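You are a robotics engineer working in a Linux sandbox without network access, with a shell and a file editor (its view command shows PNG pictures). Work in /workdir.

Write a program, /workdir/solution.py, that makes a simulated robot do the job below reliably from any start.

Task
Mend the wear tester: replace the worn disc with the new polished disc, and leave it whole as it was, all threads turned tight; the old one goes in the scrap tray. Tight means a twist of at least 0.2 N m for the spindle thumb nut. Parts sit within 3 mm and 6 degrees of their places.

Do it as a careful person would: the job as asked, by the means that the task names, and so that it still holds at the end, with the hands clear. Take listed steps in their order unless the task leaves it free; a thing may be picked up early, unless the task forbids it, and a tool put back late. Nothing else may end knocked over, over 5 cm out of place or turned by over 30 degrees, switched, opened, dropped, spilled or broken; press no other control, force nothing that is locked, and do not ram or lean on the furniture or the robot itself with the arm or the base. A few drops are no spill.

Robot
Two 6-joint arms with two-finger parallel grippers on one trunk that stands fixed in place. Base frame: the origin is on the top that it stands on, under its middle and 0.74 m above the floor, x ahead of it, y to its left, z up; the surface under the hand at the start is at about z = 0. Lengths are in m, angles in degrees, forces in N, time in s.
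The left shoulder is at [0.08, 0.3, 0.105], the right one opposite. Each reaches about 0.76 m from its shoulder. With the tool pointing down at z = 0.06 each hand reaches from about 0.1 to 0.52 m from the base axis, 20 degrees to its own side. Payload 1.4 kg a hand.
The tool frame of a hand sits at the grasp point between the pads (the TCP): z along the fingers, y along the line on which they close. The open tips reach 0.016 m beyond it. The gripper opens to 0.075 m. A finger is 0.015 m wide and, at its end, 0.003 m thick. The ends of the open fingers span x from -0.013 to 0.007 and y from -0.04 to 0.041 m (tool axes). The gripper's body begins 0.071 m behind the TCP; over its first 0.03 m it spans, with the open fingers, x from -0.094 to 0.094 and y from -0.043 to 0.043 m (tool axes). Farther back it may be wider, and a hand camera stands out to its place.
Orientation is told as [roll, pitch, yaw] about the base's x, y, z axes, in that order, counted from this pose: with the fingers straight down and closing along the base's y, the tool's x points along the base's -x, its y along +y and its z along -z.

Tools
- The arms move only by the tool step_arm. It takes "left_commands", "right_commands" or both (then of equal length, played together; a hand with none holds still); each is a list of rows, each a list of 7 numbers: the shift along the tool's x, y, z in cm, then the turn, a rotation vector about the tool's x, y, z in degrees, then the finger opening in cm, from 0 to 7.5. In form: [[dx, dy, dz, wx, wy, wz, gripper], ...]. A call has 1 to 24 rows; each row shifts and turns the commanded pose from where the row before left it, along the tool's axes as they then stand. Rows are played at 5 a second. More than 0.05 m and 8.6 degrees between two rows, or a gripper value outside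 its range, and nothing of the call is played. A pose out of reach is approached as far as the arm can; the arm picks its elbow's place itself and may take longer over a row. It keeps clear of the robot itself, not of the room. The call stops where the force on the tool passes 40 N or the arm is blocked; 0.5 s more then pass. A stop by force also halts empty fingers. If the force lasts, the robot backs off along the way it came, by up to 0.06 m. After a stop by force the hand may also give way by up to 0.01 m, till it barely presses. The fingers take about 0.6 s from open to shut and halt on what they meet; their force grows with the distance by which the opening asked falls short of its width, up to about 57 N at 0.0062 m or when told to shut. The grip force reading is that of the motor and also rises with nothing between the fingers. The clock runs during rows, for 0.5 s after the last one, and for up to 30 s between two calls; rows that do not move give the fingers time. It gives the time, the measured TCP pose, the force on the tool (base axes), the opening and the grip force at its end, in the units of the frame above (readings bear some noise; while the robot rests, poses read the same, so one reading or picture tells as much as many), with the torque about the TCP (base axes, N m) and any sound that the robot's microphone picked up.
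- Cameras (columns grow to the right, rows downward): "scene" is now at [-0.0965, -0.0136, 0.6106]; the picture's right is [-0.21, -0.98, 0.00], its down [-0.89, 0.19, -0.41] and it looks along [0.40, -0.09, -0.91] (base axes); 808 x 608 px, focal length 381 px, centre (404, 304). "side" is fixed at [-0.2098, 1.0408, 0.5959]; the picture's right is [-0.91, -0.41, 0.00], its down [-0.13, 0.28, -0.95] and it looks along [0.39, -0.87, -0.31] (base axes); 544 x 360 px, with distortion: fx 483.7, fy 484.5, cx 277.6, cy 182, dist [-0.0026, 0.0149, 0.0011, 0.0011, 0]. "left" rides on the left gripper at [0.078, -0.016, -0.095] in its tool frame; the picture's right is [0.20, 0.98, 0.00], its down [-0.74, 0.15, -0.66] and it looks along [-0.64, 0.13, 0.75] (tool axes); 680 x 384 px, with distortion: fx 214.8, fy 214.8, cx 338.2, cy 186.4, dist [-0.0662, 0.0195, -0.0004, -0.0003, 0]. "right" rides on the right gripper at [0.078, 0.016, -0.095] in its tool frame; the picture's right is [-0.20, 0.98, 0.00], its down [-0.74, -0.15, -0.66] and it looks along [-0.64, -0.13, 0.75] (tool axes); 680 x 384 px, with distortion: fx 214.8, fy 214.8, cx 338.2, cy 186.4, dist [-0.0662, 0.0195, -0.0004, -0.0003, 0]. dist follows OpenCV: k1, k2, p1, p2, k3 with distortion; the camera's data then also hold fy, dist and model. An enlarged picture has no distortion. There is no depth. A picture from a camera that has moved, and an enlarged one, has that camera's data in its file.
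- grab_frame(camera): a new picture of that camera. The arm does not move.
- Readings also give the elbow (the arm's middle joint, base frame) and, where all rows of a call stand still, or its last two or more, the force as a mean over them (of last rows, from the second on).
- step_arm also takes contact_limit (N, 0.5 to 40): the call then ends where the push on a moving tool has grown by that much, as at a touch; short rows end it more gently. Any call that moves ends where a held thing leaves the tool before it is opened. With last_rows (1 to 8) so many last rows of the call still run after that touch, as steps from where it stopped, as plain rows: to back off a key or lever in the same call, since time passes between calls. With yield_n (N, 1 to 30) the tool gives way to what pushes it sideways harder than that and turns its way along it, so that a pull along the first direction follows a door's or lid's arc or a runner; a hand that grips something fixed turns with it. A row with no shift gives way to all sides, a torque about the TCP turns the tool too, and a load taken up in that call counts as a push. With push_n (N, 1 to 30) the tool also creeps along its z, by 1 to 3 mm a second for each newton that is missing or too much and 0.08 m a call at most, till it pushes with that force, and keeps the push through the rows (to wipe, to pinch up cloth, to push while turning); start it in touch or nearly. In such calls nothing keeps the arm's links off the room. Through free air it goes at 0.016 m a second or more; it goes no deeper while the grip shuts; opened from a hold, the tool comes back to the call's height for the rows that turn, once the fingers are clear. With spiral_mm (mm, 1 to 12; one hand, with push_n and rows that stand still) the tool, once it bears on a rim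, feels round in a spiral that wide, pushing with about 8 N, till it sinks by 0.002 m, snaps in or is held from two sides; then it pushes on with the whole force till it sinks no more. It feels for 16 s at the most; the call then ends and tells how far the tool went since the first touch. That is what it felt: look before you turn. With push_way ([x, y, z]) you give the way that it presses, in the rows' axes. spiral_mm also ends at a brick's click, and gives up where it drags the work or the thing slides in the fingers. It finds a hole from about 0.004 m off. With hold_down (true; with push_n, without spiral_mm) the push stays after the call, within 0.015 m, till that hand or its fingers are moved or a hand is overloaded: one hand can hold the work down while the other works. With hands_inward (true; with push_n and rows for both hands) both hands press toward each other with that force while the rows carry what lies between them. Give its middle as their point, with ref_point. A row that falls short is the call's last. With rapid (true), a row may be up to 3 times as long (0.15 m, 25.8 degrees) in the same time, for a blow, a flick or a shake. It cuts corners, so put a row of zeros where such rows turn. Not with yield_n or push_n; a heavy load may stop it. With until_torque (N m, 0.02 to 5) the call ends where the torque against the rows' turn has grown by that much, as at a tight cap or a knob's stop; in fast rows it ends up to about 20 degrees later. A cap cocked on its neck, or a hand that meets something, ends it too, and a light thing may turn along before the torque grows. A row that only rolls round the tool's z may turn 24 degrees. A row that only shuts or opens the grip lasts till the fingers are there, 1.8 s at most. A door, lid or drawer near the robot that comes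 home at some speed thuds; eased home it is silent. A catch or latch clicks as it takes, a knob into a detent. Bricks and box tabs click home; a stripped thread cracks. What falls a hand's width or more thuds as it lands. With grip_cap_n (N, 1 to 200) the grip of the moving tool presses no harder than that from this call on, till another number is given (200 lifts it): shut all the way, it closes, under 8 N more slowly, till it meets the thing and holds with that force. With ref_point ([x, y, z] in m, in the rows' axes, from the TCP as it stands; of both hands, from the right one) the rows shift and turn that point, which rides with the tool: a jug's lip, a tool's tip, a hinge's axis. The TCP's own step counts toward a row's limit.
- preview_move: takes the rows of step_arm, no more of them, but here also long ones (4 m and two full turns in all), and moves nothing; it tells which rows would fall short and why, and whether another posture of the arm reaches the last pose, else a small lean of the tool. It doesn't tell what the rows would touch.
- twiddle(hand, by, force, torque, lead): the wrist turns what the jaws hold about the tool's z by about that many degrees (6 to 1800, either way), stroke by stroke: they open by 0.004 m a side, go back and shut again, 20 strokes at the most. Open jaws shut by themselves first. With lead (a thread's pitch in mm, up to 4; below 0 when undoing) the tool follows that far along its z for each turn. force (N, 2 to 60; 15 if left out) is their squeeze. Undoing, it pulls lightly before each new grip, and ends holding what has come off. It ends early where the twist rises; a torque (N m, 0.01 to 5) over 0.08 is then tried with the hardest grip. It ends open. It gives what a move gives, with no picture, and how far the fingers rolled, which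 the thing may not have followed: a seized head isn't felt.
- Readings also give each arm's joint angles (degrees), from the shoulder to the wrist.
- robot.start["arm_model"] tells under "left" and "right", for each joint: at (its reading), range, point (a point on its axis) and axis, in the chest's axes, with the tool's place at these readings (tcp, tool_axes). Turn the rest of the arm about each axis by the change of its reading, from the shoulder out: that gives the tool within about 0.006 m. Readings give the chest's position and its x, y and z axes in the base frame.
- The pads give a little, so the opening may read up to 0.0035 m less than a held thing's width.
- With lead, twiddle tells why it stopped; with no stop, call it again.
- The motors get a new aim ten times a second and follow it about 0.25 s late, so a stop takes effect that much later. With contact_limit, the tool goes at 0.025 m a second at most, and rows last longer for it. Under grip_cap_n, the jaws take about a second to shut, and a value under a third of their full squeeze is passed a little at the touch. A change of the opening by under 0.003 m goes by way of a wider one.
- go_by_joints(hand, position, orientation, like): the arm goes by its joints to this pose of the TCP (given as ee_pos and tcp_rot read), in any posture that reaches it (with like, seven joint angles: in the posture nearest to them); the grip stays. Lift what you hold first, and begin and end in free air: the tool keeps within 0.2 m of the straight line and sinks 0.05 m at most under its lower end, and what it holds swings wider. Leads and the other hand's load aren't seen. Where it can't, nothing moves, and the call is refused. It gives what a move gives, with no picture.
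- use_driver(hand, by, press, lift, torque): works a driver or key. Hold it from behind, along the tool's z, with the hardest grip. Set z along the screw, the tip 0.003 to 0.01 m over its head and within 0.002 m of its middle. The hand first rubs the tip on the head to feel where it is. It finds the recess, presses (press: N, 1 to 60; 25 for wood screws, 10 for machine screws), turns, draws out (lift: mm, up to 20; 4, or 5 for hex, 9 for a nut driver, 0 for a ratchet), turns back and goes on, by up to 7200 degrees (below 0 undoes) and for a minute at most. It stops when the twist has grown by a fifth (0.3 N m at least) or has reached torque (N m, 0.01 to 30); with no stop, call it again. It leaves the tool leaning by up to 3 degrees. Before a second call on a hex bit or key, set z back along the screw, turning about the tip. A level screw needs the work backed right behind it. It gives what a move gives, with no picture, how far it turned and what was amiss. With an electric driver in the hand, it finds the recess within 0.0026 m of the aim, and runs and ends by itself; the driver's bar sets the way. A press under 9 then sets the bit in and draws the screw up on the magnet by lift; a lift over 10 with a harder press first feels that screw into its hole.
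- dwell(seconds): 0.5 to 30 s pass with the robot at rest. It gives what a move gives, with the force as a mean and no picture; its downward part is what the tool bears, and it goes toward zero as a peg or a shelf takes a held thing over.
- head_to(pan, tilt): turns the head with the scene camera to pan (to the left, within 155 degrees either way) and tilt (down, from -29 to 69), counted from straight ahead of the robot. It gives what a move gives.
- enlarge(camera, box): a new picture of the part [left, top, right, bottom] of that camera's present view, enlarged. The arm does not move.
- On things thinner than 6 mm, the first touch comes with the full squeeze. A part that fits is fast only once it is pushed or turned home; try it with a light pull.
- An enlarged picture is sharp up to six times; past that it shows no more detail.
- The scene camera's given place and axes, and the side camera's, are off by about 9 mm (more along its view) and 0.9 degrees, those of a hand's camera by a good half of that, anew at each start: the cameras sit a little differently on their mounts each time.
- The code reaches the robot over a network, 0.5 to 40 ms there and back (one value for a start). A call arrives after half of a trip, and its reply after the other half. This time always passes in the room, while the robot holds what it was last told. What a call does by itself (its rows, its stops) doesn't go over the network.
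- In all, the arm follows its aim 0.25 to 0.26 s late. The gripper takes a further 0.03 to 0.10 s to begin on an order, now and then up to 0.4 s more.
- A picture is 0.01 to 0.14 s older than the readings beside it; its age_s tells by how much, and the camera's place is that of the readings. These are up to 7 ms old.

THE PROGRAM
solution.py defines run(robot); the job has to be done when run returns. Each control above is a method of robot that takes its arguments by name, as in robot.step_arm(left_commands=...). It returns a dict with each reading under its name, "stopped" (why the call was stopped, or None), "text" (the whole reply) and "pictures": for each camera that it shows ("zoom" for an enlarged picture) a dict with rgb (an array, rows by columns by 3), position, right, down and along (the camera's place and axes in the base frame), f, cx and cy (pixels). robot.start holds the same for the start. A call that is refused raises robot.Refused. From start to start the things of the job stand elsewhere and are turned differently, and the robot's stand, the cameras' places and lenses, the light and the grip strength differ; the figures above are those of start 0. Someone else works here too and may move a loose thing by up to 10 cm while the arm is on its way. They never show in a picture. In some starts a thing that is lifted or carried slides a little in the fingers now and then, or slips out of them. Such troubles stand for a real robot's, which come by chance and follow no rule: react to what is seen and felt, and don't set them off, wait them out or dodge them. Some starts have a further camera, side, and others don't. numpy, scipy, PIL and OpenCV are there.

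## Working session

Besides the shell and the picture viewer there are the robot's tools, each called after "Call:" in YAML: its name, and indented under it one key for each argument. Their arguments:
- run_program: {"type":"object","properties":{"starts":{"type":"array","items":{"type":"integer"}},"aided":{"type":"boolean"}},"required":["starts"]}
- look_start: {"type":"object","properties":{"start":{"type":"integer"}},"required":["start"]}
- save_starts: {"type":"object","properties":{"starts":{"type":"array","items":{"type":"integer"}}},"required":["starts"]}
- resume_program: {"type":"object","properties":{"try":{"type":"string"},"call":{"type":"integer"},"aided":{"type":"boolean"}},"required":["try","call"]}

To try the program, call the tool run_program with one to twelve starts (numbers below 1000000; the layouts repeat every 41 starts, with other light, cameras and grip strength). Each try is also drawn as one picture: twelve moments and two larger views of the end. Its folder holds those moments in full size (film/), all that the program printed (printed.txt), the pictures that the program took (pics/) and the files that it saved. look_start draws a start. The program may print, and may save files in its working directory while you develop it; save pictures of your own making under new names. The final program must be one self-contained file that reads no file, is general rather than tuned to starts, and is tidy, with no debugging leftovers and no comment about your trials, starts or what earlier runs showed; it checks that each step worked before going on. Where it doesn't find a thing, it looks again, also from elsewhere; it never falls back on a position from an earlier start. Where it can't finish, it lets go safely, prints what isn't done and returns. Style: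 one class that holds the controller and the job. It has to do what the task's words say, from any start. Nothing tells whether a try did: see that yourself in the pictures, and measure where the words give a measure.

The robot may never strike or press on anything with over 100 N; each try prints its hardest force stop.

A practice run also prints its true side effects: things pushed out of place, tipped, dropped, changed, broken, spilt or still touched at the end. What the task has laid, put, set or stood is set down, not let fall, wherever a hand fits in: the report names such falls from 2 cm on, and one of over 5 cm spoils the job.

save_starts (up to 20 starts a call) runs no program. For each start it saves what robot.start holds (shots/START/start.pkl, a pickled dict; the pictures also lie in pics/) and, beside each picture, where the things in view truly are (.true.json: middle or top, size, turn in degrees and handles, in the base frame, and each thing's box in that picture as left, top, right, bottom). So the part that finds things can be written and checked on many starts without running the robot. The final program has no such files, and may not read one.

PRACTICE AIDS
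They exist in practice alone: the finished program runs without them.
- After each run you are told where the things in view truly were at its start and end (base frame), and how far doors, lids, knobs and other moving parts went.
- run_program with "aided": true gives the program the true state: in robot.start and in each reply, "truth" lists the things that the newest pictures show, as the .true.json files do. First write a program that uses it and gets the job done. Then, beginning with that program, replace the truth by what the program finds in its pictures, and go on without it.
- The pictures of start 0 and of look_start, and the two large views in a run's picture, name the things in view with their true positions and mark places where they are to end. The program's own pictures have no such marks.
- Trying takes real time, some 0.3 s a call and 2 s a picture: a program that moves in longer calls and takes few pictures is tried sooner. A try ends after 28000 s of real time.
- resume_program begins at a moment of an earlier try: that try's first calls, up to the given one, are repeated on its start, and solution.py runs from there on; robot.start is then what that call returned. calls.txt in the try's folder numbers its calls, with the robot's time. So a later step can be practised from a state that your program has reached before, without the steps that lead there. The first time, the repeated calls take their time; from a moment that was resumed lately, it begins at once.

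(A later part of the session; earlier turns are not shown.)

```bash
cd /workdir/dev; cat p1_math.py p2_shapes.py p3_vision.py
```

```text
from contextlib import contextmanager
from functools import lru_cache
from itertools import islice, product
from types import SimpleNamespace as NS

import cv2
import numpy as np
from scipy.ndimage import distance_transform_edt, gaussian_filter1d, maximum_filter
from scipy.spatial import ConvexHull
from scipy.spatial.distance import cdist
from scipy.spatial.transform import Rotation

MM = 1e-3
DEG = np.pi / 180
UP = np.array([0.0, 0.0, 1.0])
FINGERS_DOWN = np.diag([-1.0, 1.0, -1.0, 1.0])


# ---------------------------------------------------------------- poses (4 x 4 matrices)

def shift(x=0.0, y=0.0, z=0.0):
    T = np.eye(4)
    T[:3, 3] = x, y, z
    return T


def turn(x=0.0, y=0.0, z=0.0):
    """Pose from a rotation vector in degrees."""
    return motion([0, 0, 0, x * DEG, y * DEG, z * DEG])


def motion(d):
    """Pose from a shift (m) and a rotation vector (rad)."""
    T = shift(*d[:3])
    T[:3, :3] = cv2.Rodrigues(np.array(d[3:], float))[0]
    return T


def rotvec(T):
    return Rotation.from_matrix(T[:3, :3]).as_rotvec()


def inv(T):
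    out = np.eye(4)
    out[:3, :3] = T[:3, :3].T
    out[:3, 3] = -T[:3, :3].T @ T[:3, 3]
    return out


def carry(T, points):
    return np.asarray(points) @ T[:3, :3].T + T[:3, 3]


def at(T, position):
    """The orientation of T at another position."""
    out = T.copy()
    out[:3, 3] = position
    return out


def raised(T, height):
    return shift(z=height) @ T


def unit(v):
    return v / np.maximum(np.linalg.norm(v, axis=-1, keepdims=True), 1e-12)


def wrap(angle, period=360.0):
    return (angle + period / 2) % period - period / 2


def yaw_of(T):
    return np.arctan2(T[1, 0], T[0, 0]) / DEG


def tilt_of(T):
    return np.arccos(np.clip(T[2, 2], -1, 1)) / DEG


def upright(T, height):
    """T stood upright at this height."""
    return shift(T[0, 3], T[1, 3], height) @ turn(z=yaw_of(T))


def difference(A, B):
    """The shift and rotation vector, in base axes, that lead from B to A."""
    return np.r_[A[:3, 3] - B[:3, 3], rotvec(A @ inv(B))]


def exceeds(A, B, limits):
    """Whether two poses differ by more than a distance or an angle."""
    return np.any(np.linalg.norm(difference(A, B).reshape(2, 3), axis=1) > limits)


def nudged(T, d):
    return at(motion(d) @ T, T[:3, 3] + d[:3])


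def blend(A, B, s):
    """The pose a share s of the way from A to B."""
    T = A @ motion(np.r_[0, 0, 0, s * rotvec(inv(A) @ B)])
    return at(T, A[:3, 3] + s * (B[:3, 3] - A[:3, 3]))


# ---------------------------------------------------------------- shapes (given in mm)

GREEN, WHITE, RED, PALE = (135, 170, 145), (230, 226, 216), (200, 38, 46), (160, 170, 160)
YELLOW, BLUE, BRASS = (232, 190, 35), (32, 52, 140), (175, 135, 50)
DARK, BROWN, STRIPE, METAL = (62, 62, 66), (135, 100, 80), (25, 95, 70), (np.nan,) * 3


def solid(corners, colour, lines=(), rings=(), barrel=None, wire=0.0, outline_only=False, rough=0.0):
    """A convex body and those of its edges that are looked for; they may be rough by so much. With no corners
    it is a mere mark, or a wire of the given radius."""
    corners = np.array(corners, float).reshape(-1, 3) * MM
    planes = np.unique(ConvexHull(corners).equations.round(7), axis=0) if len(corners) else None
    return NS(corners=corners, planes=planes, colour=np.array(colour, float), wire=wire * MM, rough=rough * MM,
              outline_only=outline_only, lines=[np.array(line, float) * MM for line in lines],
              rings=[np.array(ring, float) * MM for ring in rings],
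              barrel=None if barrel is None else np.array(barrel, float) * MM)


def cylinder(radius, z0, z1, colour, x=0.0, edges='top foot side', bevel=0.0, rough=0.0):
    """An upright cylinder; its rims are taken at the middle of their bevel."""
    rim, foot, top = radius - bevel / 2, z0 + bevel / 2, z1 - bevel / 2
    corners = [(x + rim * np.cos(a), rim * np.sin(a), z) for a in np.arange(32) * np.pi / 16 for z in (foot, top)]
    rings = [(x, 0, z, rim) for name, z in (('foot', foot), ('top', top)) if name in edges]
    barrel = (x, radius, radius, z0 + bevel, z1 - bevel) if 'side' in edges else None
    return solid(corners, colour, rings=rings, barrel=barrel, rough=rough)


def cone(r0, z0, r1, z1, colour):
    """An upright cone from radius r0 at z0 to a blunt tip of radius r1 at z1."""
    corners = [(r * np.cos(a), r * np.sin(a), z) for a in np.arange(16) * np.pi / 8 for r, z in ((r0, z0), (r1, z1))]
    return solid(corners, colour, rings=[(0, 0, z1, r1)], barrel=(0, r0, r1, z0, z1))


def block(x0, x1, y0, y1, z0, z1, colour, corner=0.0, bevel=0.0, edges=True):
    """An upright box whose upright edges are cut by corner and whose level ones by bevel."""
    levels = [(z0, bevel), (z0 + bevel, 0), (z1 - bevel, 0), (z1, bevel)] if bevel else [(z0, 0), (z1, 0)]
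    lines = []
    for z, inset in levels:
        lines += [[(x0 + corner, y, z), (x1 - corner, y, z)] for y in (y0 + inset, y1 - inset)]
        lines += [[(x, y0 + corner, z), (x, y1 - corner, z)] for x in (x0 + inset, x1 - inset)]
    return solid(lines, colour, lines if edges else (), outline_only=bevel > 0)


def hexagon(across, z0, z1, colour):
    """An upright six-sided prism with two flats facing along y."""
    rim = [(across / 3 ** 0.5 * np.cos(a), across / 3 ** 0.5 * np.sin(a)) for a in np.arange(7) * np.pi / 3]
    lines = [[(*a, z), (*b, z)] for a, b in zip(rim, rim[1:]) for z in (z0, z1)]
    return solid(lines, colour, lines + [[(*a, z0), (*a, z1)] for a in rim[1:]], outline_only=True)


def corners_of(bodies):
    return np.vstack([carry(T, solid.corners) for solids, T in bodies for solid in solids])


def surface_points(solids, spacing):
    """Points spread over the faces of the solids."""
    clouds = []
    for corners in (s.corners for s in solids if len(s.corners)):
        for a, b, c in corners[ConvexHull(corners).simplices]:
            n = int(max(np.linalg.norm(b - a), np.linalg.norm(c - a), np.linalg.norm(c - b)) / spacing) + 1
            u, v = np.triu_indices(n + 1)
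            clouds.append(a + np.outer(u / n, b - a) + np.outer(1 - v / n, c - a))
    points = np.vstack(clouds)
    return points[np.unique((points / spacing).round(), axis=0, return_index=True)[1]]


def distance_to_bodies(points, bodies):
    """Each point's distance to the nearest solid (a lower bound, negative inside)."""
    nearest = np.full(len(points), np.inf)
    for solids, T in bodies:
        local = carry(inv(T), points)
        for solid in solids:
            if solid.planes is not None:
                nearest = np.minimum(nearest, (solid.planes[:, :3] @ local.T + solid.planes[:, 3:]).max(0))
    return nearest


def distance_to_segment(points, a, b):
    s = np.clip((points - a) @ (b - a) / max((b - a) @ (b - a), 1e-9), 0, 1)
    return np.linalg.norm(points - a - np.outer(s, b - a), axis=1)

# ---------------------------------------------------------------- fitting shapes to pictures

def make_view(picture, pose=None):
    """A picture with its lens; pose is the camera's (x right, y down, z along the view)."""
    if pose is None:
        axes = np.array([picture['right'], picture['down'], picture['along']]).T
        pose = shift(*picture['position'])
        pose[:3, :3] = Rotation.from_matrix(axes).as_matrix()
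    rgb = np.asarray(picture['rgb'], np.float32)
    return NS(rgb=rgb, pose=pose, dist=picture.get('dist'), size=np.array(rgb.shape[1::-1]),
              f=np.array([picture['f'], picture.get('fy', picture['f'])]),
              c=np.array([picture['cx'], picture['cy']]) - 0.5)


def project(view, points):
    local = carry(inv(view.pose), points)
    xy = local[..., :2] / np.maximum(local[..., 2:], MM)
    if view.dist is not None:
        k1, k2, p1, p2, k3 = view.dist
        x, y = xy[..., 0], xy[..., 1]
        r2 = np.minimum(x * x + y * y, 6.0)
        gain = 1 + r2 * (k1 + r2 * (k2 + r2 * k3))
        xy = np.stack([x * gain + 2 * p1 * x * y + p2 * (r2 + 2 * x * x),
                       y * gain + 2 * p2 * x * y + p1 * (r2 + 2 * y * y)], -1)
    return xy * view.f + view.c


def in_picture(view, pixels, margin=0.0):
    return np.all((pixels >= margin) & (pixels <= view.size - 1 - margin), -1)


def magnification(view, points):
    """Pixels a metre at these points."""
    return view.f[0] / np.median(np.linalg.norm(points - view.pose[:3, 3], axis=-1))


def back_project(view, pixels, height):
    """Where the rays through these pixels meet a level plane."""
    xy = (np.asarray(pixels, float).reshape(-1, 2) - view.c) / view.f
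    if view.dist is not None:
        xy = cv2.undistortPoints(xy[:, None], np.eye(3), np.array(view.dist, float))[:, 0]
    rays = np.c_[xy, np.ones(len(xy))] @ view.pose[:3, :3].T
    eye = view.pose[:3, 3]
    return eye + rays * ((height - eye[2]) / np.minimum(rays[:, 2], -1e-6))[:, None]


def sample(image, pixels):
    grid = np.asarray(pixels, np.float32).reshape(len(pixels), -1, 2)
    values = cv2.remap(image, grid, None, cv2.INTER_LINEAR, borderMode=cv2.BORDER_REPLICATE)
    return values.reshape(np.shape(pixels)[:-1] + image.shape[2:])


def cast(bodies, eye, points, grow=0.0):
    """For rays from the eye through the points: the first hit (1 = at the point) and its colour."""
    first = np.full(len(points), np.inf)
    colour = np.full((len(points), 3), np.nan)
    for solids, T in bodies:
        origin = carry(inv(T), eye)
        rays = carry(inv(T), points) - origin
        for solid in solids:
            if solid.planes is None:
                continue
            slope = rays @ solid.planes[:, :3].T
            outside = solid.planes[:, :3] @ origin + solid.planes[:, 3] - grow
            t = -outside / np.where(np.abs(slope) < 1e-12, 1e-12, slope)
            entries = np.where(slope < 0, t, -np.inf)
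            enter, leave = entries.max(1), np.where(slope < 0, np.inf, t).min(1)
            hit = (enter < leave) & (enter > 0) & (enter < first)
            facing_up = solid.planes[entries[hit].argmax(1), :3] @ T[2, :3]
            first[hit] = enter[hit]
            colour[hit] = np.outer(0.75 + 0.25 * np.maximum(facing_up, 0), solid.colour)
    return first, colour


def contours(bodies, eye, spacing):
    """Points and tangents along the bodies' edges and silhouettes, and each point's solid."""
    points, tangents, owners = [], [], []
    for solids, T in bodies:
        origin = carry(inv(T), eye)
        for solid in solids:
            lines, curves = list(solid.lines), []
            if solid.barrel is not None:
                x, r0, r1, z0, z1 = solid.barrel
                away = origin[:2] - (x, 0)
                radius = r0 + (r1 - r0) * (origin[2] - z0) / (z1 - z0)
                spread = np.arccos(np.clip(radius / max(np.linalg.norm(away), 1e-9), -1, 1))
                for a in np.arctan2(away[1], away[0]) + np.array([spread, -spread]):
                    lines.append(np.array([(x + r * np.cos(a), r * np.sin(a), z) for r, z in ((r0, z0), (r1, z1))]))
            for a, b in lines:
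                n = max(int(np.linalg.norm(b - a) / spacing + 0.37), 1)
                curves.append((a + np.outer((np.arange(n) + 0.75) / (n + 0.5), b - a), np.tile(unit(b - a), (n, 1))))
            for x, y, z, radius in solid.rings:
                n = max(int(2 * np.pi * radius / spacing + 0.37), 12)
                cos, sin = np.cos(np.arange(n) * 2 * np.pi / n), np.sin(np.arange(n) * 2 * np.pi / n)
                curves.append((np.c_[x + radius * cos, y + radius * sin, np.full(n, z)], np.c_[-sin, cos, 0 * cos]))
            for curve, tangent in curves:
                for side in (1, -1) if solid.wire else (1,):
                    outward = unit(np.cross(side * tangent, curve - origin))
                    points.append(carry(T, curve + solid.wire * outward))
                    tangents.append(side * tangent @ T[:3, :3].T)
                    owners += [solid] * len(curve)
    return np.vstack(points), np.vstack(tangents), owners


def visible_edges(view, bodies, others, spacing):
    """Edge points of the bodies that this view shows, with the change of colour across each."""
    eye, scene = view.pose[:3, 3], bodies + others
    points, tangents, owners = contours(bodies, eye, spacing)
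    ahead = (points - eye) @ view.pose[:3, 2] > 0.02
    index = np.flatnonzero(ahead & in_picture(view, project(view, points), 3))
    wire = np.array([owners[i].wire for i in index])
    clearance = (cast(scene, eye, points[index], -0.35 * MM)[0] - 1) * np.linalg.norm(points[index] - eye, axis=1)
    index = index[clearance > -2 * wire]
    points, across = points[index], unit(np.cross(tangents[index], points[index] - eye))
    pixels = project(view, points)
    along = unit(project(view, points + 0.1 * MM * tangents[index]) - pixels)
    normal = np.c_[-along[:, 1], along[:, 0]]
    normal *= np.sign(np.sum(normal * (project(view, points + MM * across) - pixels), 1))[:, None]
    (far_a, colour_a), (far_b, colour_b) = (cast(scene, eye, points + side * 0.8 * MM * across) for side in (-1, 1))
    far_a, far_b = ((far - 1) * np.linalg.norm(points - eye, axis=1) for far in (far_a, far_b))
    keep = np.minimum(far_a, far_b) > -9 * MM
    for k, i in enumerate(index):
        if owners[i].wire:
            colour_a[k] = owners[i].colour
        elif owners[i].planes is None:
            colour_a[k] = np.nan
        elif owners[i].outline_only:
            keep[k] &= np.ptp(np.nan_to_num(unit(np.array([colour_a[k], colour_b[k]]))), axis=0).max() > 1e-6
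    change = colour_b - colour_a
    keep &= ~(np.linalg.norm(change, axis=1) < 12)
    return NS(index=index[keep], points=points[keep], pixels=pixels[keep], normal=normal[keep],
              along=along[keep], change=unit(change[keep]), rough=np.array([owners[i].rough for i in index[keep]]))


def edge_strength(gradient, change):
    """How well colour gradients (edge, place, rgb) match the expected changes; 0 to 1."""
    size = np.linalg.norm(gradient, axis=-1)
    signed = np.sum(gradient * change[:, None], -1)
    signed = np.where(signed > 0.45 * size, signed, 0.0)
    strength = np.where(np.isnan(change[:, :1]), 0.6 * size, signed)
    return strength / (strength + 12.0)


def match_edges(view, edges, reach):
    """Pixel offset along each normal to the best picture edge, and that edge's strength."""
    steps = np.arange(-reach - 3, reach + 3.01, 0.5)
    line = edges.pixels[:, None] + steps[:, None] * edges.normal[:, None]
    profile = sum(sample(view.rgb, line + k * edges.along[:, None]) for k in (-1.5, 0, 1.5)) / 3
    strength = edge_strength(2 * gaussian_filter1d(profile, 1.6, axis=1, order=1), edges.change)
    left, mid, right = strength[:, :-2], strength[:, 1:-1], strength[:, 2:]
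    peaks = (mid > left) & (mid >= right) & (mid > 0.17) & (np.abs(steps[1:-1]) <= reach)
    merit = peaks * mid * np.exp(-0.5 * (steps[1:-1] / (0.7 * reach)) ** 2)
    rows, best = np.arange(len(merit)), merit.argmax(1)
    a, b, c = left[rows, best], mid[rows, best], right[rows, best]
    fine = np.clip(0.25 * (a - c) / np.minimum(a - 2 * b + c, -1e-9), -0.25, 0.25)
    return steps[1:-1][best] + fine, np.where(merit[rows, best] > 0, b, 0.0)


def likely_shifts(view, edges, reach, count):
    """The picture shifts, up to reach pixels, at which the expected edges show best."""
    pick = np.linspace(0, len(edges.pixels) - 1, min(len(edges.pixels), 260)).astype(int)
    step = max(reach / 16, 1.0)
    soft = cv2.GaussianBlur(view.rgb, (0, 0), step)
    span = np.arange(-reach, reach + 0.01, step)
    grid = np.stack(np.meshgrid(span, span), -1).reshape(-1, 2)
    spots, reach_out = edges.pixels[pick, None] + grid, step * edges.normal[pick, None]
    gradient = (sample(soft, spots + reach_out) - sample(soft, spots - reach_out)) / 2
    score = edge_strength(gradient, edges.change[pick]).mean(0).reshape(len(span), -1)
    peaks = np.flatnonzero((score == maximum_filter(score, 5)) & (score > 0.75 * score.max()))
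    return grid[peaks[np.argsort(-score.ravel()[peaks])][:count]]


def pixel_jacobian(view, points, pivot):
    """Pixels per small motion of the points, the motion given in the pivot's frame."""
    base = project(view, points)
    moved = [carry(pivot @ motion(1e-5 * e) @ inv(pivot), points) for e in np.eye(6)]
    return np.stack([(project(view, m) - base) / 1e-5 for m in moved], -1)


def fit_shapes(view, bodies, others, pivot, sigma, search, spacing, enough=0.0):
    """Moves the bodies as one until their edges lie on those in the view.

    sigma is the expected error (3 shifts, 3 turns in the pivot's frame) and search the farthest
    that an edge may be off (m). Until it finds the share enough of the edges, it tries again from
    scattered poses. Gives the motion, the share of edges found and their number.
    """
    prior = np.diag(1 / np.square(sigma))

    def moved(d):
        D = pivot @ motion(d) @ inv(pivot)
        return D, [(solids, D @ T) for solids, T in bodies]

    def refine(d, reaches):
        for reach in reaches:
            D, now = moved(d)
            edges = visible_edges(view, now, others, spacing)
            if len(edges.points) == 0:
                return NS(d=d, motion=D, count=0, share=0.0, merit=0.0, evidence=0.0)
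            scale = max(0.55 * MM * magnification(view, edges.points), 1.0)
            offset, strength = match_edges(view, edges, reach * scale)
            J = pixel_jacobian(view, edges.points, at(pivot, carry(D, pivot[:3, 3])))
            J, offset = np.einsum('ni,nij->nj', edges.normal, J) / np.sqrt(scale), offset / np.sqrt(scale)
            step = np.zeros(6)
            for width in np.array([1.6, 1.2, 0.9, 0.7, 0.7]) * reach:
                weight = strength * np.maximum(1 - ((offset - J @ step) / width) ** 2, 0) ** 2
                information = J.T @ (weight[:, None] * J) + prior
                step = np.linalg.solve(information, J.T @ (weight * offset) - prior @ d)
            d = np.r_[d[:3] + step[:3], rotvec(motion(step) @ motion(d))]
        good = (strength > 0) & (np.abs(offset - J @ step) < np.maximum(edges.rough / (0.55 * MM) * np.sqrt(scale), 1))
        return NS(d=d, motion=moved(d)[0], count=int(good.sum()), share=good.mean(),
                  merit=weight.sum() / (len(good) + 20), evidence=weight.sum() - 0.2 * len(good))

    def attempt(d):
        edges, starts = visible_edges(view, moved(d)[1], others, spacing), [d]
        reach = search * magnification(view, edges.points) if len(edges.points) >= 8 else 0
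        if reach > 4:
            J = pixel_jacobian(view, edges.points, pivot)
            gain = np.linalg.solve(np.einsum('nij,nik->jk', J, J) / len(J) + prior, J.mean(0).T)
            starts += [d + gain @ s for s in likely_shifts(view, edges, reach, 3) if np.abs(s).max() > 2]
        best = max((refine(start, (7, 5, 3.5)) for start in starts), key=lambda found: found.merit)
        return refine(best.d, (3, 2.5, 2))

    best = attempt(np.zeros(6))
    for d in np.random.default_rng(0).normal(0, 1.5, (12, 6)) * sigma:
        if best.share < enough:
            best = max(best, attempt(d), key=lambda found: found.evidence)
    return best
```

```bash
cd /workdir/dev; cat p4_things.py p5_arms.py
```

```text
@lru_cache
def finger_solids(gap):
    """Both fingers in the tool frame, with the outline that the hand's own camera sees."""
    tip_in, tip_out, tip_far = (6.9, 0, 16), (6.85, 3.16, 14.2), (-5.75, 0, 15.8)
    bend, shoulder, root_far = (7.2, 7.6, -11.6), (7.2, 23.5, -49.6), (-49.4, 0, -44.5)
    middle = (-25.6, 0, -11.6)
    solids = []
    for side in (-1, 1):
        def place(*points):
            return [(x, side * (gap / MM / 2 + y), z) for x, y, z in points]
        solids += [solid(place(tip_in, tip_out, tip_far, bend, middle, (7.2, 0, -11.6), (-20, 7.6, -11.6)), DARK,
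                         [place(tip_out, bend), place(tip_in, tip_far), place(tip_far, middle)]),
                   solid(place(bend, middle, (7.2, 0, -11.6), shoulder, root_far, (7.2, 0, -62), (7.2, 26, -62),
                               (-60, 0, -62), (-60, 22, -62)), DARK,
                         [place(bend, (7.2, 21.1, -43.9)), place(middle, (-42.3, 0, -34.6))])]
    return solids


GRIPPER_BODY = [block(-94, 8, -46, 46, -100, -67, DARK, edges=False), cylinder(32, -165, -100, DARK, -44, edges='')]
CAMERA_BODY = [block(8, 98, -40, 40, -125, -72, DARK, edges=False)]
BACKDROP = [block(-2000, 2000, -2000, 2000, 300, 320, PALE, edges=False),
            block(-400, -380, -2000, 2000, -2000, 300, PALE, edges=False)]
TABLE = ([block(-2000, 2000, -2000, 2000, -20, 0, GREEN, edges=False)], np.eye(4))
POLE = (np.zeros(3), np.array([-0.1, 0, 0.6]), 0.06)  # bears the head
FINGERTIP = np.array([1, 0, 16]) * MM
WIDE_OPEN, FINGER_ROOM = 75 * MM, 10 * MM
WAYPOINT = np.array([6, 0.025, 0.025, 6, 6, 6])  # a way's points lie this far apart, in an arm's polar terms
LIFTS = 0.0, 0.03, 0.06, 0.1, 0.15, -0.03, -0.06  # of a way over the higher of its ends
MOST_LAG = np.array([15 * MM] * 3 + [4 * DEG] * 3)
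MOST_ERROR = 60 * MM, 14 * DEG  # of the readings; a look that tells of more is not believed
MOST_JUMP = 22 * MM, 6.5 * DEG  # of that error from look to look; more means that the tester was moved
NARROW, WIDE = 6 * MM, 28 * MM  # how far off a thing may be at a second and at a first look
GOOD_FIT = 0.7  # the share of a thing's edges


@lru_cache
def hand_cloud(gap):
    return np.vstack([surface_points(finger_solids(gap), 8 * MM), surface_points(GRIPPER_BODY + CAMERA_BODY, 0.02)])


def thing(solids, outline, height, colour, symmetry, **traits):
    """A thing with its origin on its foot. outline: (x0, x1, y0, y1) from above; symmetry: the turn that leaves
    it the same (0 if round)."""
    return NS(solids=solids, outline=np.array(outline) * MM, height=height * MM, colour=colour, symmetry=symmetry,
              spacing=np.clip((outline[1] - outline[0]) / 50, 1.2, 2.5) * MM, **{'waist': height / 2 * MM, **traits})


def loose_part(solids, size, colour, tips, leans, symmetry=0, waist=None, rests=(0, 90), sway=50):
    """A thing of a size (length, width, height) that is gripped across its width, with the fingertips at the
    height tips and the tool leaning by one of leans, the best first. Its body's middle is at the height waist.
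    It can rest at the tilts in rests, and falls back to them from as far as sway."""
    length, width, height = size
    return thing(solids, (-length / 2, length / 2, -width / 2, width / 2), height, colour, symmetry,
                 width=width * MM, waist=(waist or height / 2) * MM, tips=tips * MM, leans=leans,
                 rests=rests, sway=sway, reversible=waist is None)


def bore(radius, *levels, x=0.0):
    """The mouths of an upright hole."""
    return solid([], METAL, rings=[(x, 0, z, radius) for z in levels])


# The tester's frame: origin on the table under the spindle, x along the bridge toward the pin.
THINGS = {
    'tester': thing([block(-99.7, 119.7, -67, 56.7, 4.5, 44, WHITE, 4, 1.8),
                     solid([], DARK, rings=[(0, 0, 45.9, 38.5)], wire=1.9),
                     solid([], STRIPE, [[(-60, -66.8, 35.6), (80, -66.8, 35.6)]], wire=1.0),
                     cylinder(10.8, 44, 93, DARK, -72, 'foot side'), cylinder(10.8, 44, 93, DARK, 88, 'foot side'),
                     cylinder(4, 93, 109, METAL, -72, ''), cylinder(6, 93, 109, METAL, 88, ''),
                     cylinder(20, 44, 58, METAL, edges=''), cylinder(4, 58, 82, METAL, edges='')],
                    (-100, 120, -67, 57), 44, WHITE, 360),
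    'stand': thing([block(-42, 42, -42, 42, 2.4, 4.5, DARK, 2, 0.7), cylinder(20, 4.5, 16, DARK, edges='')],
                   (-42, 42, -42, 42), 16, DARK, 90),
    'tray': thing([block(-59, 59, -59, 59, 0, 4, RED, edges=False)]
                  + [block(*wall, 0, 27.5, RED, 0.5, 0.8) for a, b in ((-60, -54), (54, 60))
                     for wall in ((a, b, -60, 60), (-60, 60, a, b))], (-60, 60, -60, 60), 28, RED, 90),
    'bridge': loose_part([block(-94, 94, -14, 14, 0.3, 11.8, RED, 7), cylinder(10.7, 11.8, 24, BRASS, 15, 'foot side'),
                          bore(4.5, 0.3, 11.8, x=-80), bore(6.5, 0.3, 11.8, x=80), bore(5.6, 0.3, x=15)],
                         (188, 28, 24), RED, 1.5, (0, 5, 10), 360, waist=6, rests=(0, 90, 180)),
    'pin': loose_part([cone(4.9, 5, 0.8, 0, METAL), cylinder(4.9, 5, 58.6, METAL, edges='side'),
                       hexagon(21, 58.6, 69.8, DARK), cylinder(3.9, 69.8, 100, METAL, edges='side'),
                       cone(3.9, 100, 2.75, 102, METAL)], (24, 22, 102), DARK, 54, (), 60, waist=64, rests=(81,)),
    'weight': loose_part([cylinder(24, 0, 24, YELLOW, bevel=0.8)], (48, 48, 24), YELLOW, 3, (20, 25, 30, 35)),
    'nut': loose_part([cylinder(12.9, 4.3, 15, BRASS, rough=0.6), cylinder(7.7, 0, 4.3, METAL, edges='foot side'),
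                       bore(5, 15), bore(4.3, 0)], (26.6, 26.6, 15), BRASS, 4.5, (0,), waist=9.6, rests=(0, 90, 180), sway=20),
    'washer': loose_part([cylinder(14, 0, 8, BLUE, bevel=0.6), bore(4.5, 8)], (28, 28, 8), BLUE, 0.8, (0, 5, 10)),
    'worn disc': loose_part([cylinder(29, 0, 8, METAL, bevel=0.8), bore(4.7, 8)], (58, 58, 8), BROWN, -1,
                            (10, 17, 24, 30, 3)),
    'new disc': loose_part([cylinder(29, 0.6, 8.2, METAL, bevel=0.8), bore(4.4, 8)], (58, 58, 8), PALE, -3,
                           (8, 15, 0, 22, -10, -20, -30)),
}
BRIDGE = THINGS['bridge']

# (part, what it sits on): x and z of its seat, and the height at which it comes free (mm).
SEATS = {('weight', 'pin'): (0, 70, 102), ('pin', 'bridge'): (15, -27, 24), ('bridge', 'tester'): (8, 93, 109),
         ('nut', 'tester'): (0, 74, 83.5), ('washer', 'tester'): (0, 66, 83.5), ('worn disc', 'tester'): (0, 58, 83.5),
         ('new disc', 'tester'): (0, 58, 83.5), ('new disc', 'stand'): (0, 16, 24), ('worn disc', 'tray'): (0, 4, 28)}
AS_FOUND = {'weight': 'pin', 'pin': 'bridge', 'bridge': 'tester', 'nut': 'tester', 'washer': 'tester',
            'worn disc': 'tester', 'new disc': 'stand'}
STEPS = [('weight', 'table'), ('bridge', 'table'), ('nut', 'table'), ('washer', 'table'), ('worn disc', 'tray'),
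         ('new disc', 'tester'), ('washer', 'tester'), ('nut', 'tester'), ('bridge', 'tester'), ('weight', 'pin')]
AS_LEFT = dict(STEPS, pin='bridge')
PITCH, THREAD, NUT_OPENING = 1.25 * MM, 8 * MM, 56 * MM
PRESS = 16 * MM  # the most that the aim leads a load that is set down; the joints give about 1 N a millimetre
TIGHT = 0.45  # N m as read, which includes the joints' friction
LEVELS = np.array([0, 4, 44, 58, 66, 105]) * MM  # of the faces on which a dropped part can come to rest
TABLE_LEAN, MOST_LEAN = 38, 52  # of the tool: where its body would meet the table, and at the very most
# The pin stays in the bridge's bush. How far its tip is under the bridge, by what bears the bridge:
BUSH = SEATS['pin', 'bridge'][0] * MM
PIN_DROP = {'tester': 27 * MM, 'table': 0.0, 'hand': 34.6 * MM}


def seat(name, support):
    x, z, _ = SEATS[name, support]
    return shift(x * MM, 0, z * MM)


def engagement(name, support):
    """How far a part has to rise to come free of its support."""
    _, z, free = SEATS.get((name, support), (0, 0, 0))
    return (free - z) * MM


def grip_on(part, lean, tips):
    """The tool's pose in a part's frame, heading along its x, the lowest fingertip at the height tips."""
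    T = turn(y=-lean) @ FINGERS_DOWN
    return at(T, (tips + 6 * MM * np.sin(abs(lean) * DEG)) * UP - T[:3, :3] @ FINGERTIP)


def centred(part, held, planned):
    """A part's pose in the tool frame once the fingers have pushed it to their middle and squared it."""
    squared = turn(y=rotvec(held @ inv(planned))[1] / DEG) @ planned
    return at(squared, np.where([0, 1, 0], middle(part, planned), middle(part, held))) @ shift(z=-part.waist)


def middle(part, T):
    return carry(T, part.waist * UP)


def lowest(solids, T):
    return corners_of([(solids, T)])[:, 2].min()


def flipped(part, T):
    return T @ shift(z=part.height) @ turn(x=180)


def tipped(part, T, tilt):
    """T turned about the part's middle so that its axis leans this far from the vertical."""
    hinge, pivot = unit(np.cross(UP, T[:3, 2]) + 1e-9 * T[:3, 1]), middle(part, T)
    return shift(*pivot) @ turn(*(tilt - tilt_of(T)) * hinge) @ shift(*-pivot) @ T


def nearest_rest(part, T):
    """The tilt at which a part can rest that is near to its tilt at T, or None."""
    tilt = min(tilt_of(T), 180 - tilt_of(T)) if part.reversible else tilt_of(T)
    return next((rest for rest in part.rests if abs(tilt - rest) < (4 if part is BRIDGE else 10)), None)


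def bears(ground, centre, level):
    """Whether one of the ground bodies has a face at this level under the centre."""
    below, above = distance_to_bodies(np.array([[*centre[:2], level + z] for z in (-MM, 3 * MM)]), ground)
    return below < 5 * MM and abs(above - 3 * MM) < 1.5 * MM


def settled(part, T, ground):
    """The pose near T in which a part stands or lies on a level face of the ground bodies, if there is one."""
    if nearest_rest(part, T) is not None:
        T = tipped(part, T, nearest_rest(part, T))
    low = T[2, 3] if tilt_of(T) < 1 else lowest(part.solids, T)
    drops = [low - level for level in LEVELS if abs(low - level) < 10 * MM and bears(ground, middle(part, T), level)]
    return raised(T, -min(drops, key=abs, default=min(low, 0.0)))


def lies(part):
    """The ways in which a part may lie, as poses about its middle; the bridge's length stays along x."""
    if part is BRIDGE:
        ways = [turn(z=yaw) @ turn(x=roll) for yaw in (0, 180) for roll in range(0, 360, 45)]
    elif part is THINGS['pin']:
        ways = [turn(z=yaw) @ turn(y=part.rests[0]) for yaw in range(0, 360, 12)]
    else:
        ways = [turn()] + [turn(z=yaw) @ turn(y=25) for yaw in range(0, 360, 90)]
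        ways += [turn(z=yaw) @ turn(y=90) for yaw in range(0, 180, 30)]
        ways += [way @ turn(x=180) for way in ways if not part.reversible]
    return [way @ shift(z=-part.waist) for way in ways]


def grips_around(part, T):
    """Tool poses that take a part lying anyhow, across its width or its height, each with the width gripped."""
    if part is BRIDGE:
        closings = [(shift(x, 0, part.waist) @ turn(x=roll), 2 * part.waist if roll % 180 else part.width)
                    for x in (-0.022, 0.05, -0.06, 0.075) for roll in range(0, 360, 90)]
    else:
        closings = [(shift(z=part.waist) @ turn(z=spin), part.width) for spin in range(0, 360, 15)]
        closings += [(shift(z=part.height / 2) @ turn(x=roll), part.height) for roll in (90, -90)]
    for local, width in closings:
        straight = T @ local
        y = straight[:3, 1].copy()
        if abs(y[2]) < 0.72 - 0.27 * (part is not BRIDGE) and width < WIDE_OPEN:
            z = unit(y * y[2] - UP)
            straight[:3, :3] = np.transpose([np.cross(y, z), y, z])
            for lean in np.linspace(-TABLE_LEAN, TABLE_LEAN, 9):
                tool = straight @ turn(y=lean) @ shift(z=-7 * MM)
                yield raised(tool, max(lowest(part.solids, T) + MM - lowest(finger_solids(width), tool), 0)), width


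def resting_grip(part, held):
    """How to set down a part that has the pose held in the tool frame: so that it comes to rest as nearly upright
    as the tool can lean. Gives the tool's pose over the spot, the part's tilt then and the tilt that it falls to,
    or None."""
    if part.reversible and held[2, 2] > 0:
        held = flipped(part, held)
    hinge = unit(np.cross(held[2, :3] * (part is not BRIDGE, 1, 0) + (0, 1e-9, 0), -UP))
    for rest in part.rests:
        for off in sorted(range(-part.sway, part.sway + 1, 2), key=abs):
            T = turn(*(rest + off) * hinge)
            tool = shift(*-middle(part, T)[:2], -lowest(part.solids, T)) @ T @ inv(held)
            if tilt_of(tool) > 180 - MOST_LEAN and lowest(GRIPPER_BODY + CAMERA_BODY, tool) > 4 * MM:
                return NS(tool=tool, tilt=rest + off, rest=rest)
    return None

# ---------------------------------------------------------------- the arms

def arm_geometry(model, chest):
    """Link lengths and joint limits from the robot's own description of an arm."""
    points, angles = np.array(model['point']) + chest, model['at']
    tool_z = np.array(model['tool_axes'][2])
    tcp = np.array(model['tcp']) + chest
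    upper, fore = points[3] - points[1], points[4] - points[3]
    drop = (points[5] - points[4]) @ tool_z
    base = points[0] * (1, 1, 0)
    return NS(base=base, foot=(base + (0, -0.085, 0.01), base + (0, 0.085, 0.01), 0.07),
              shoulder=(np.hypot(*(points[1] - points[0])[:2]), points[1][2]),
              upper=np.linalg.norm(upper), fore=np.linalg.norm(fore), drop=drop,
              wrist=np.array(model['tool_axes']) @ (points[4] + drop * tool_z - tcp) * (1, 0, 1),
              crook=angles[1] + angles[3] - np.arctan2(np.hypot(*fore[:2]), fore[2]) / DEG,
              limits=np.array(model['range'])[[1, 3, 4]], roll=model['range'][6][1])


def posture(arm, T):
    """For a tool pose: the least room to a joint's end (degrees), the wrist's roll and the joints' places."""
    wrist = carry(T, arm.wrist)
    bearing = np.arctan2(*(wrist - arm.base)[1::-1])
    plane = turn(z=bearing / DEG)
    pitch, lean, roll = Rotation.from_matrix((inv(plane) @ T @ FINGERS_DOWN)[:3, :3]).as_euler('YXZ')
    outward = plane[:3, 0]
    shoulder = arm.base + arm.shoulder[0] * outward + arm.shoulder[1] * UP
    knuckle = wrist + arm.drop * (np.sin(pitch) * outward + np.cos(pitch) * UP)
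    reach = np.linalg.norm(knuckle - shoulder)
    if not abs(arm.upper - arm.fore) + 0.02 < reach < arm.upper + arm.fore - 0.004:
        return NS(room=-90.0, roll=roll / DEG, joints=np.array([shoulder, shoulder, knuckle, wrist]))
    slope = np.arctan2((knuckle - shoulder) @ outward, (knuckle - shoulder) @ UP)
    upper = slope - np.arccos((arm.upper ** 2 + reach ** 2 - arm.fore ** 2) / (2 * arm.upper * reach))
    fore = slope + np.arccos((arm.fore ** 2 + reach ** 2 - arm.upper ** 2) / (2 * arm.fore * reach))
    angles = np.array([upper / DEG, (fore - upper) / DEG + arm.crook, 180 + (pitch - fore) / DEG - arm.crook])
    room = min(*(angles - arm.limits[:, 0]), *(arm.limits[:, 1] - angles),
               80 - abs(lean) / DEG, arm.roll - abs(roll) / DEG)
    elbow = shoulder + arm.upper * (np.sin(upper) * outward + np.cos(upper) * UP)
    return NS(room=room, roll=roll / DEG, joints=np.array([shoulder, elbow, knuckle, wrist]))


def nominal_mount(hand):
    """The hand camera's pose in the tool frame, as built."""
    s = 1 if hand == 'right' else -1
    T = shift(0.078, 0.016 * s, -0.095)
    axes = [[-0.2048 * s, 0.9788, 0], [-0.7394, -0.1543 * s, -0.6554], [-0.6414, -0.1346 * s, 0.7553]]
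    T[:3, :3] = Rotation.from_matrix(np.transpose(axes)).as_matrix()
    return T


def distance_from(arm, T):
    return np.linalg.norm(T[:3, 3] - arm.base)


def polar(arm, T):
    """A tool pose as bearing, radius and height about the arm's base, then pitch, side lean and roll."""
    x, y, z = T[:3, 3] - arm.base
    bearing = np.arctan2(y, x) / DEG
    angles = Rotation.from_matrix((turn(z=-bearing) @ T @ FINGERS_DOWN)[:3, :3]).as_euler('YXZ', degrees=True)
    return np.r_[bearing, np.hypot(x, y), z, angles]


def from_polar(arm, q):
    return (shift(*arm.base) @ turn(z=q[0]) @ shift(q[1], 0, q[2]) @ turn(y=q[3]) @ turn(x=q[4]) @ turn(z=q[5])
            @ FINGERS_DOWN)
```

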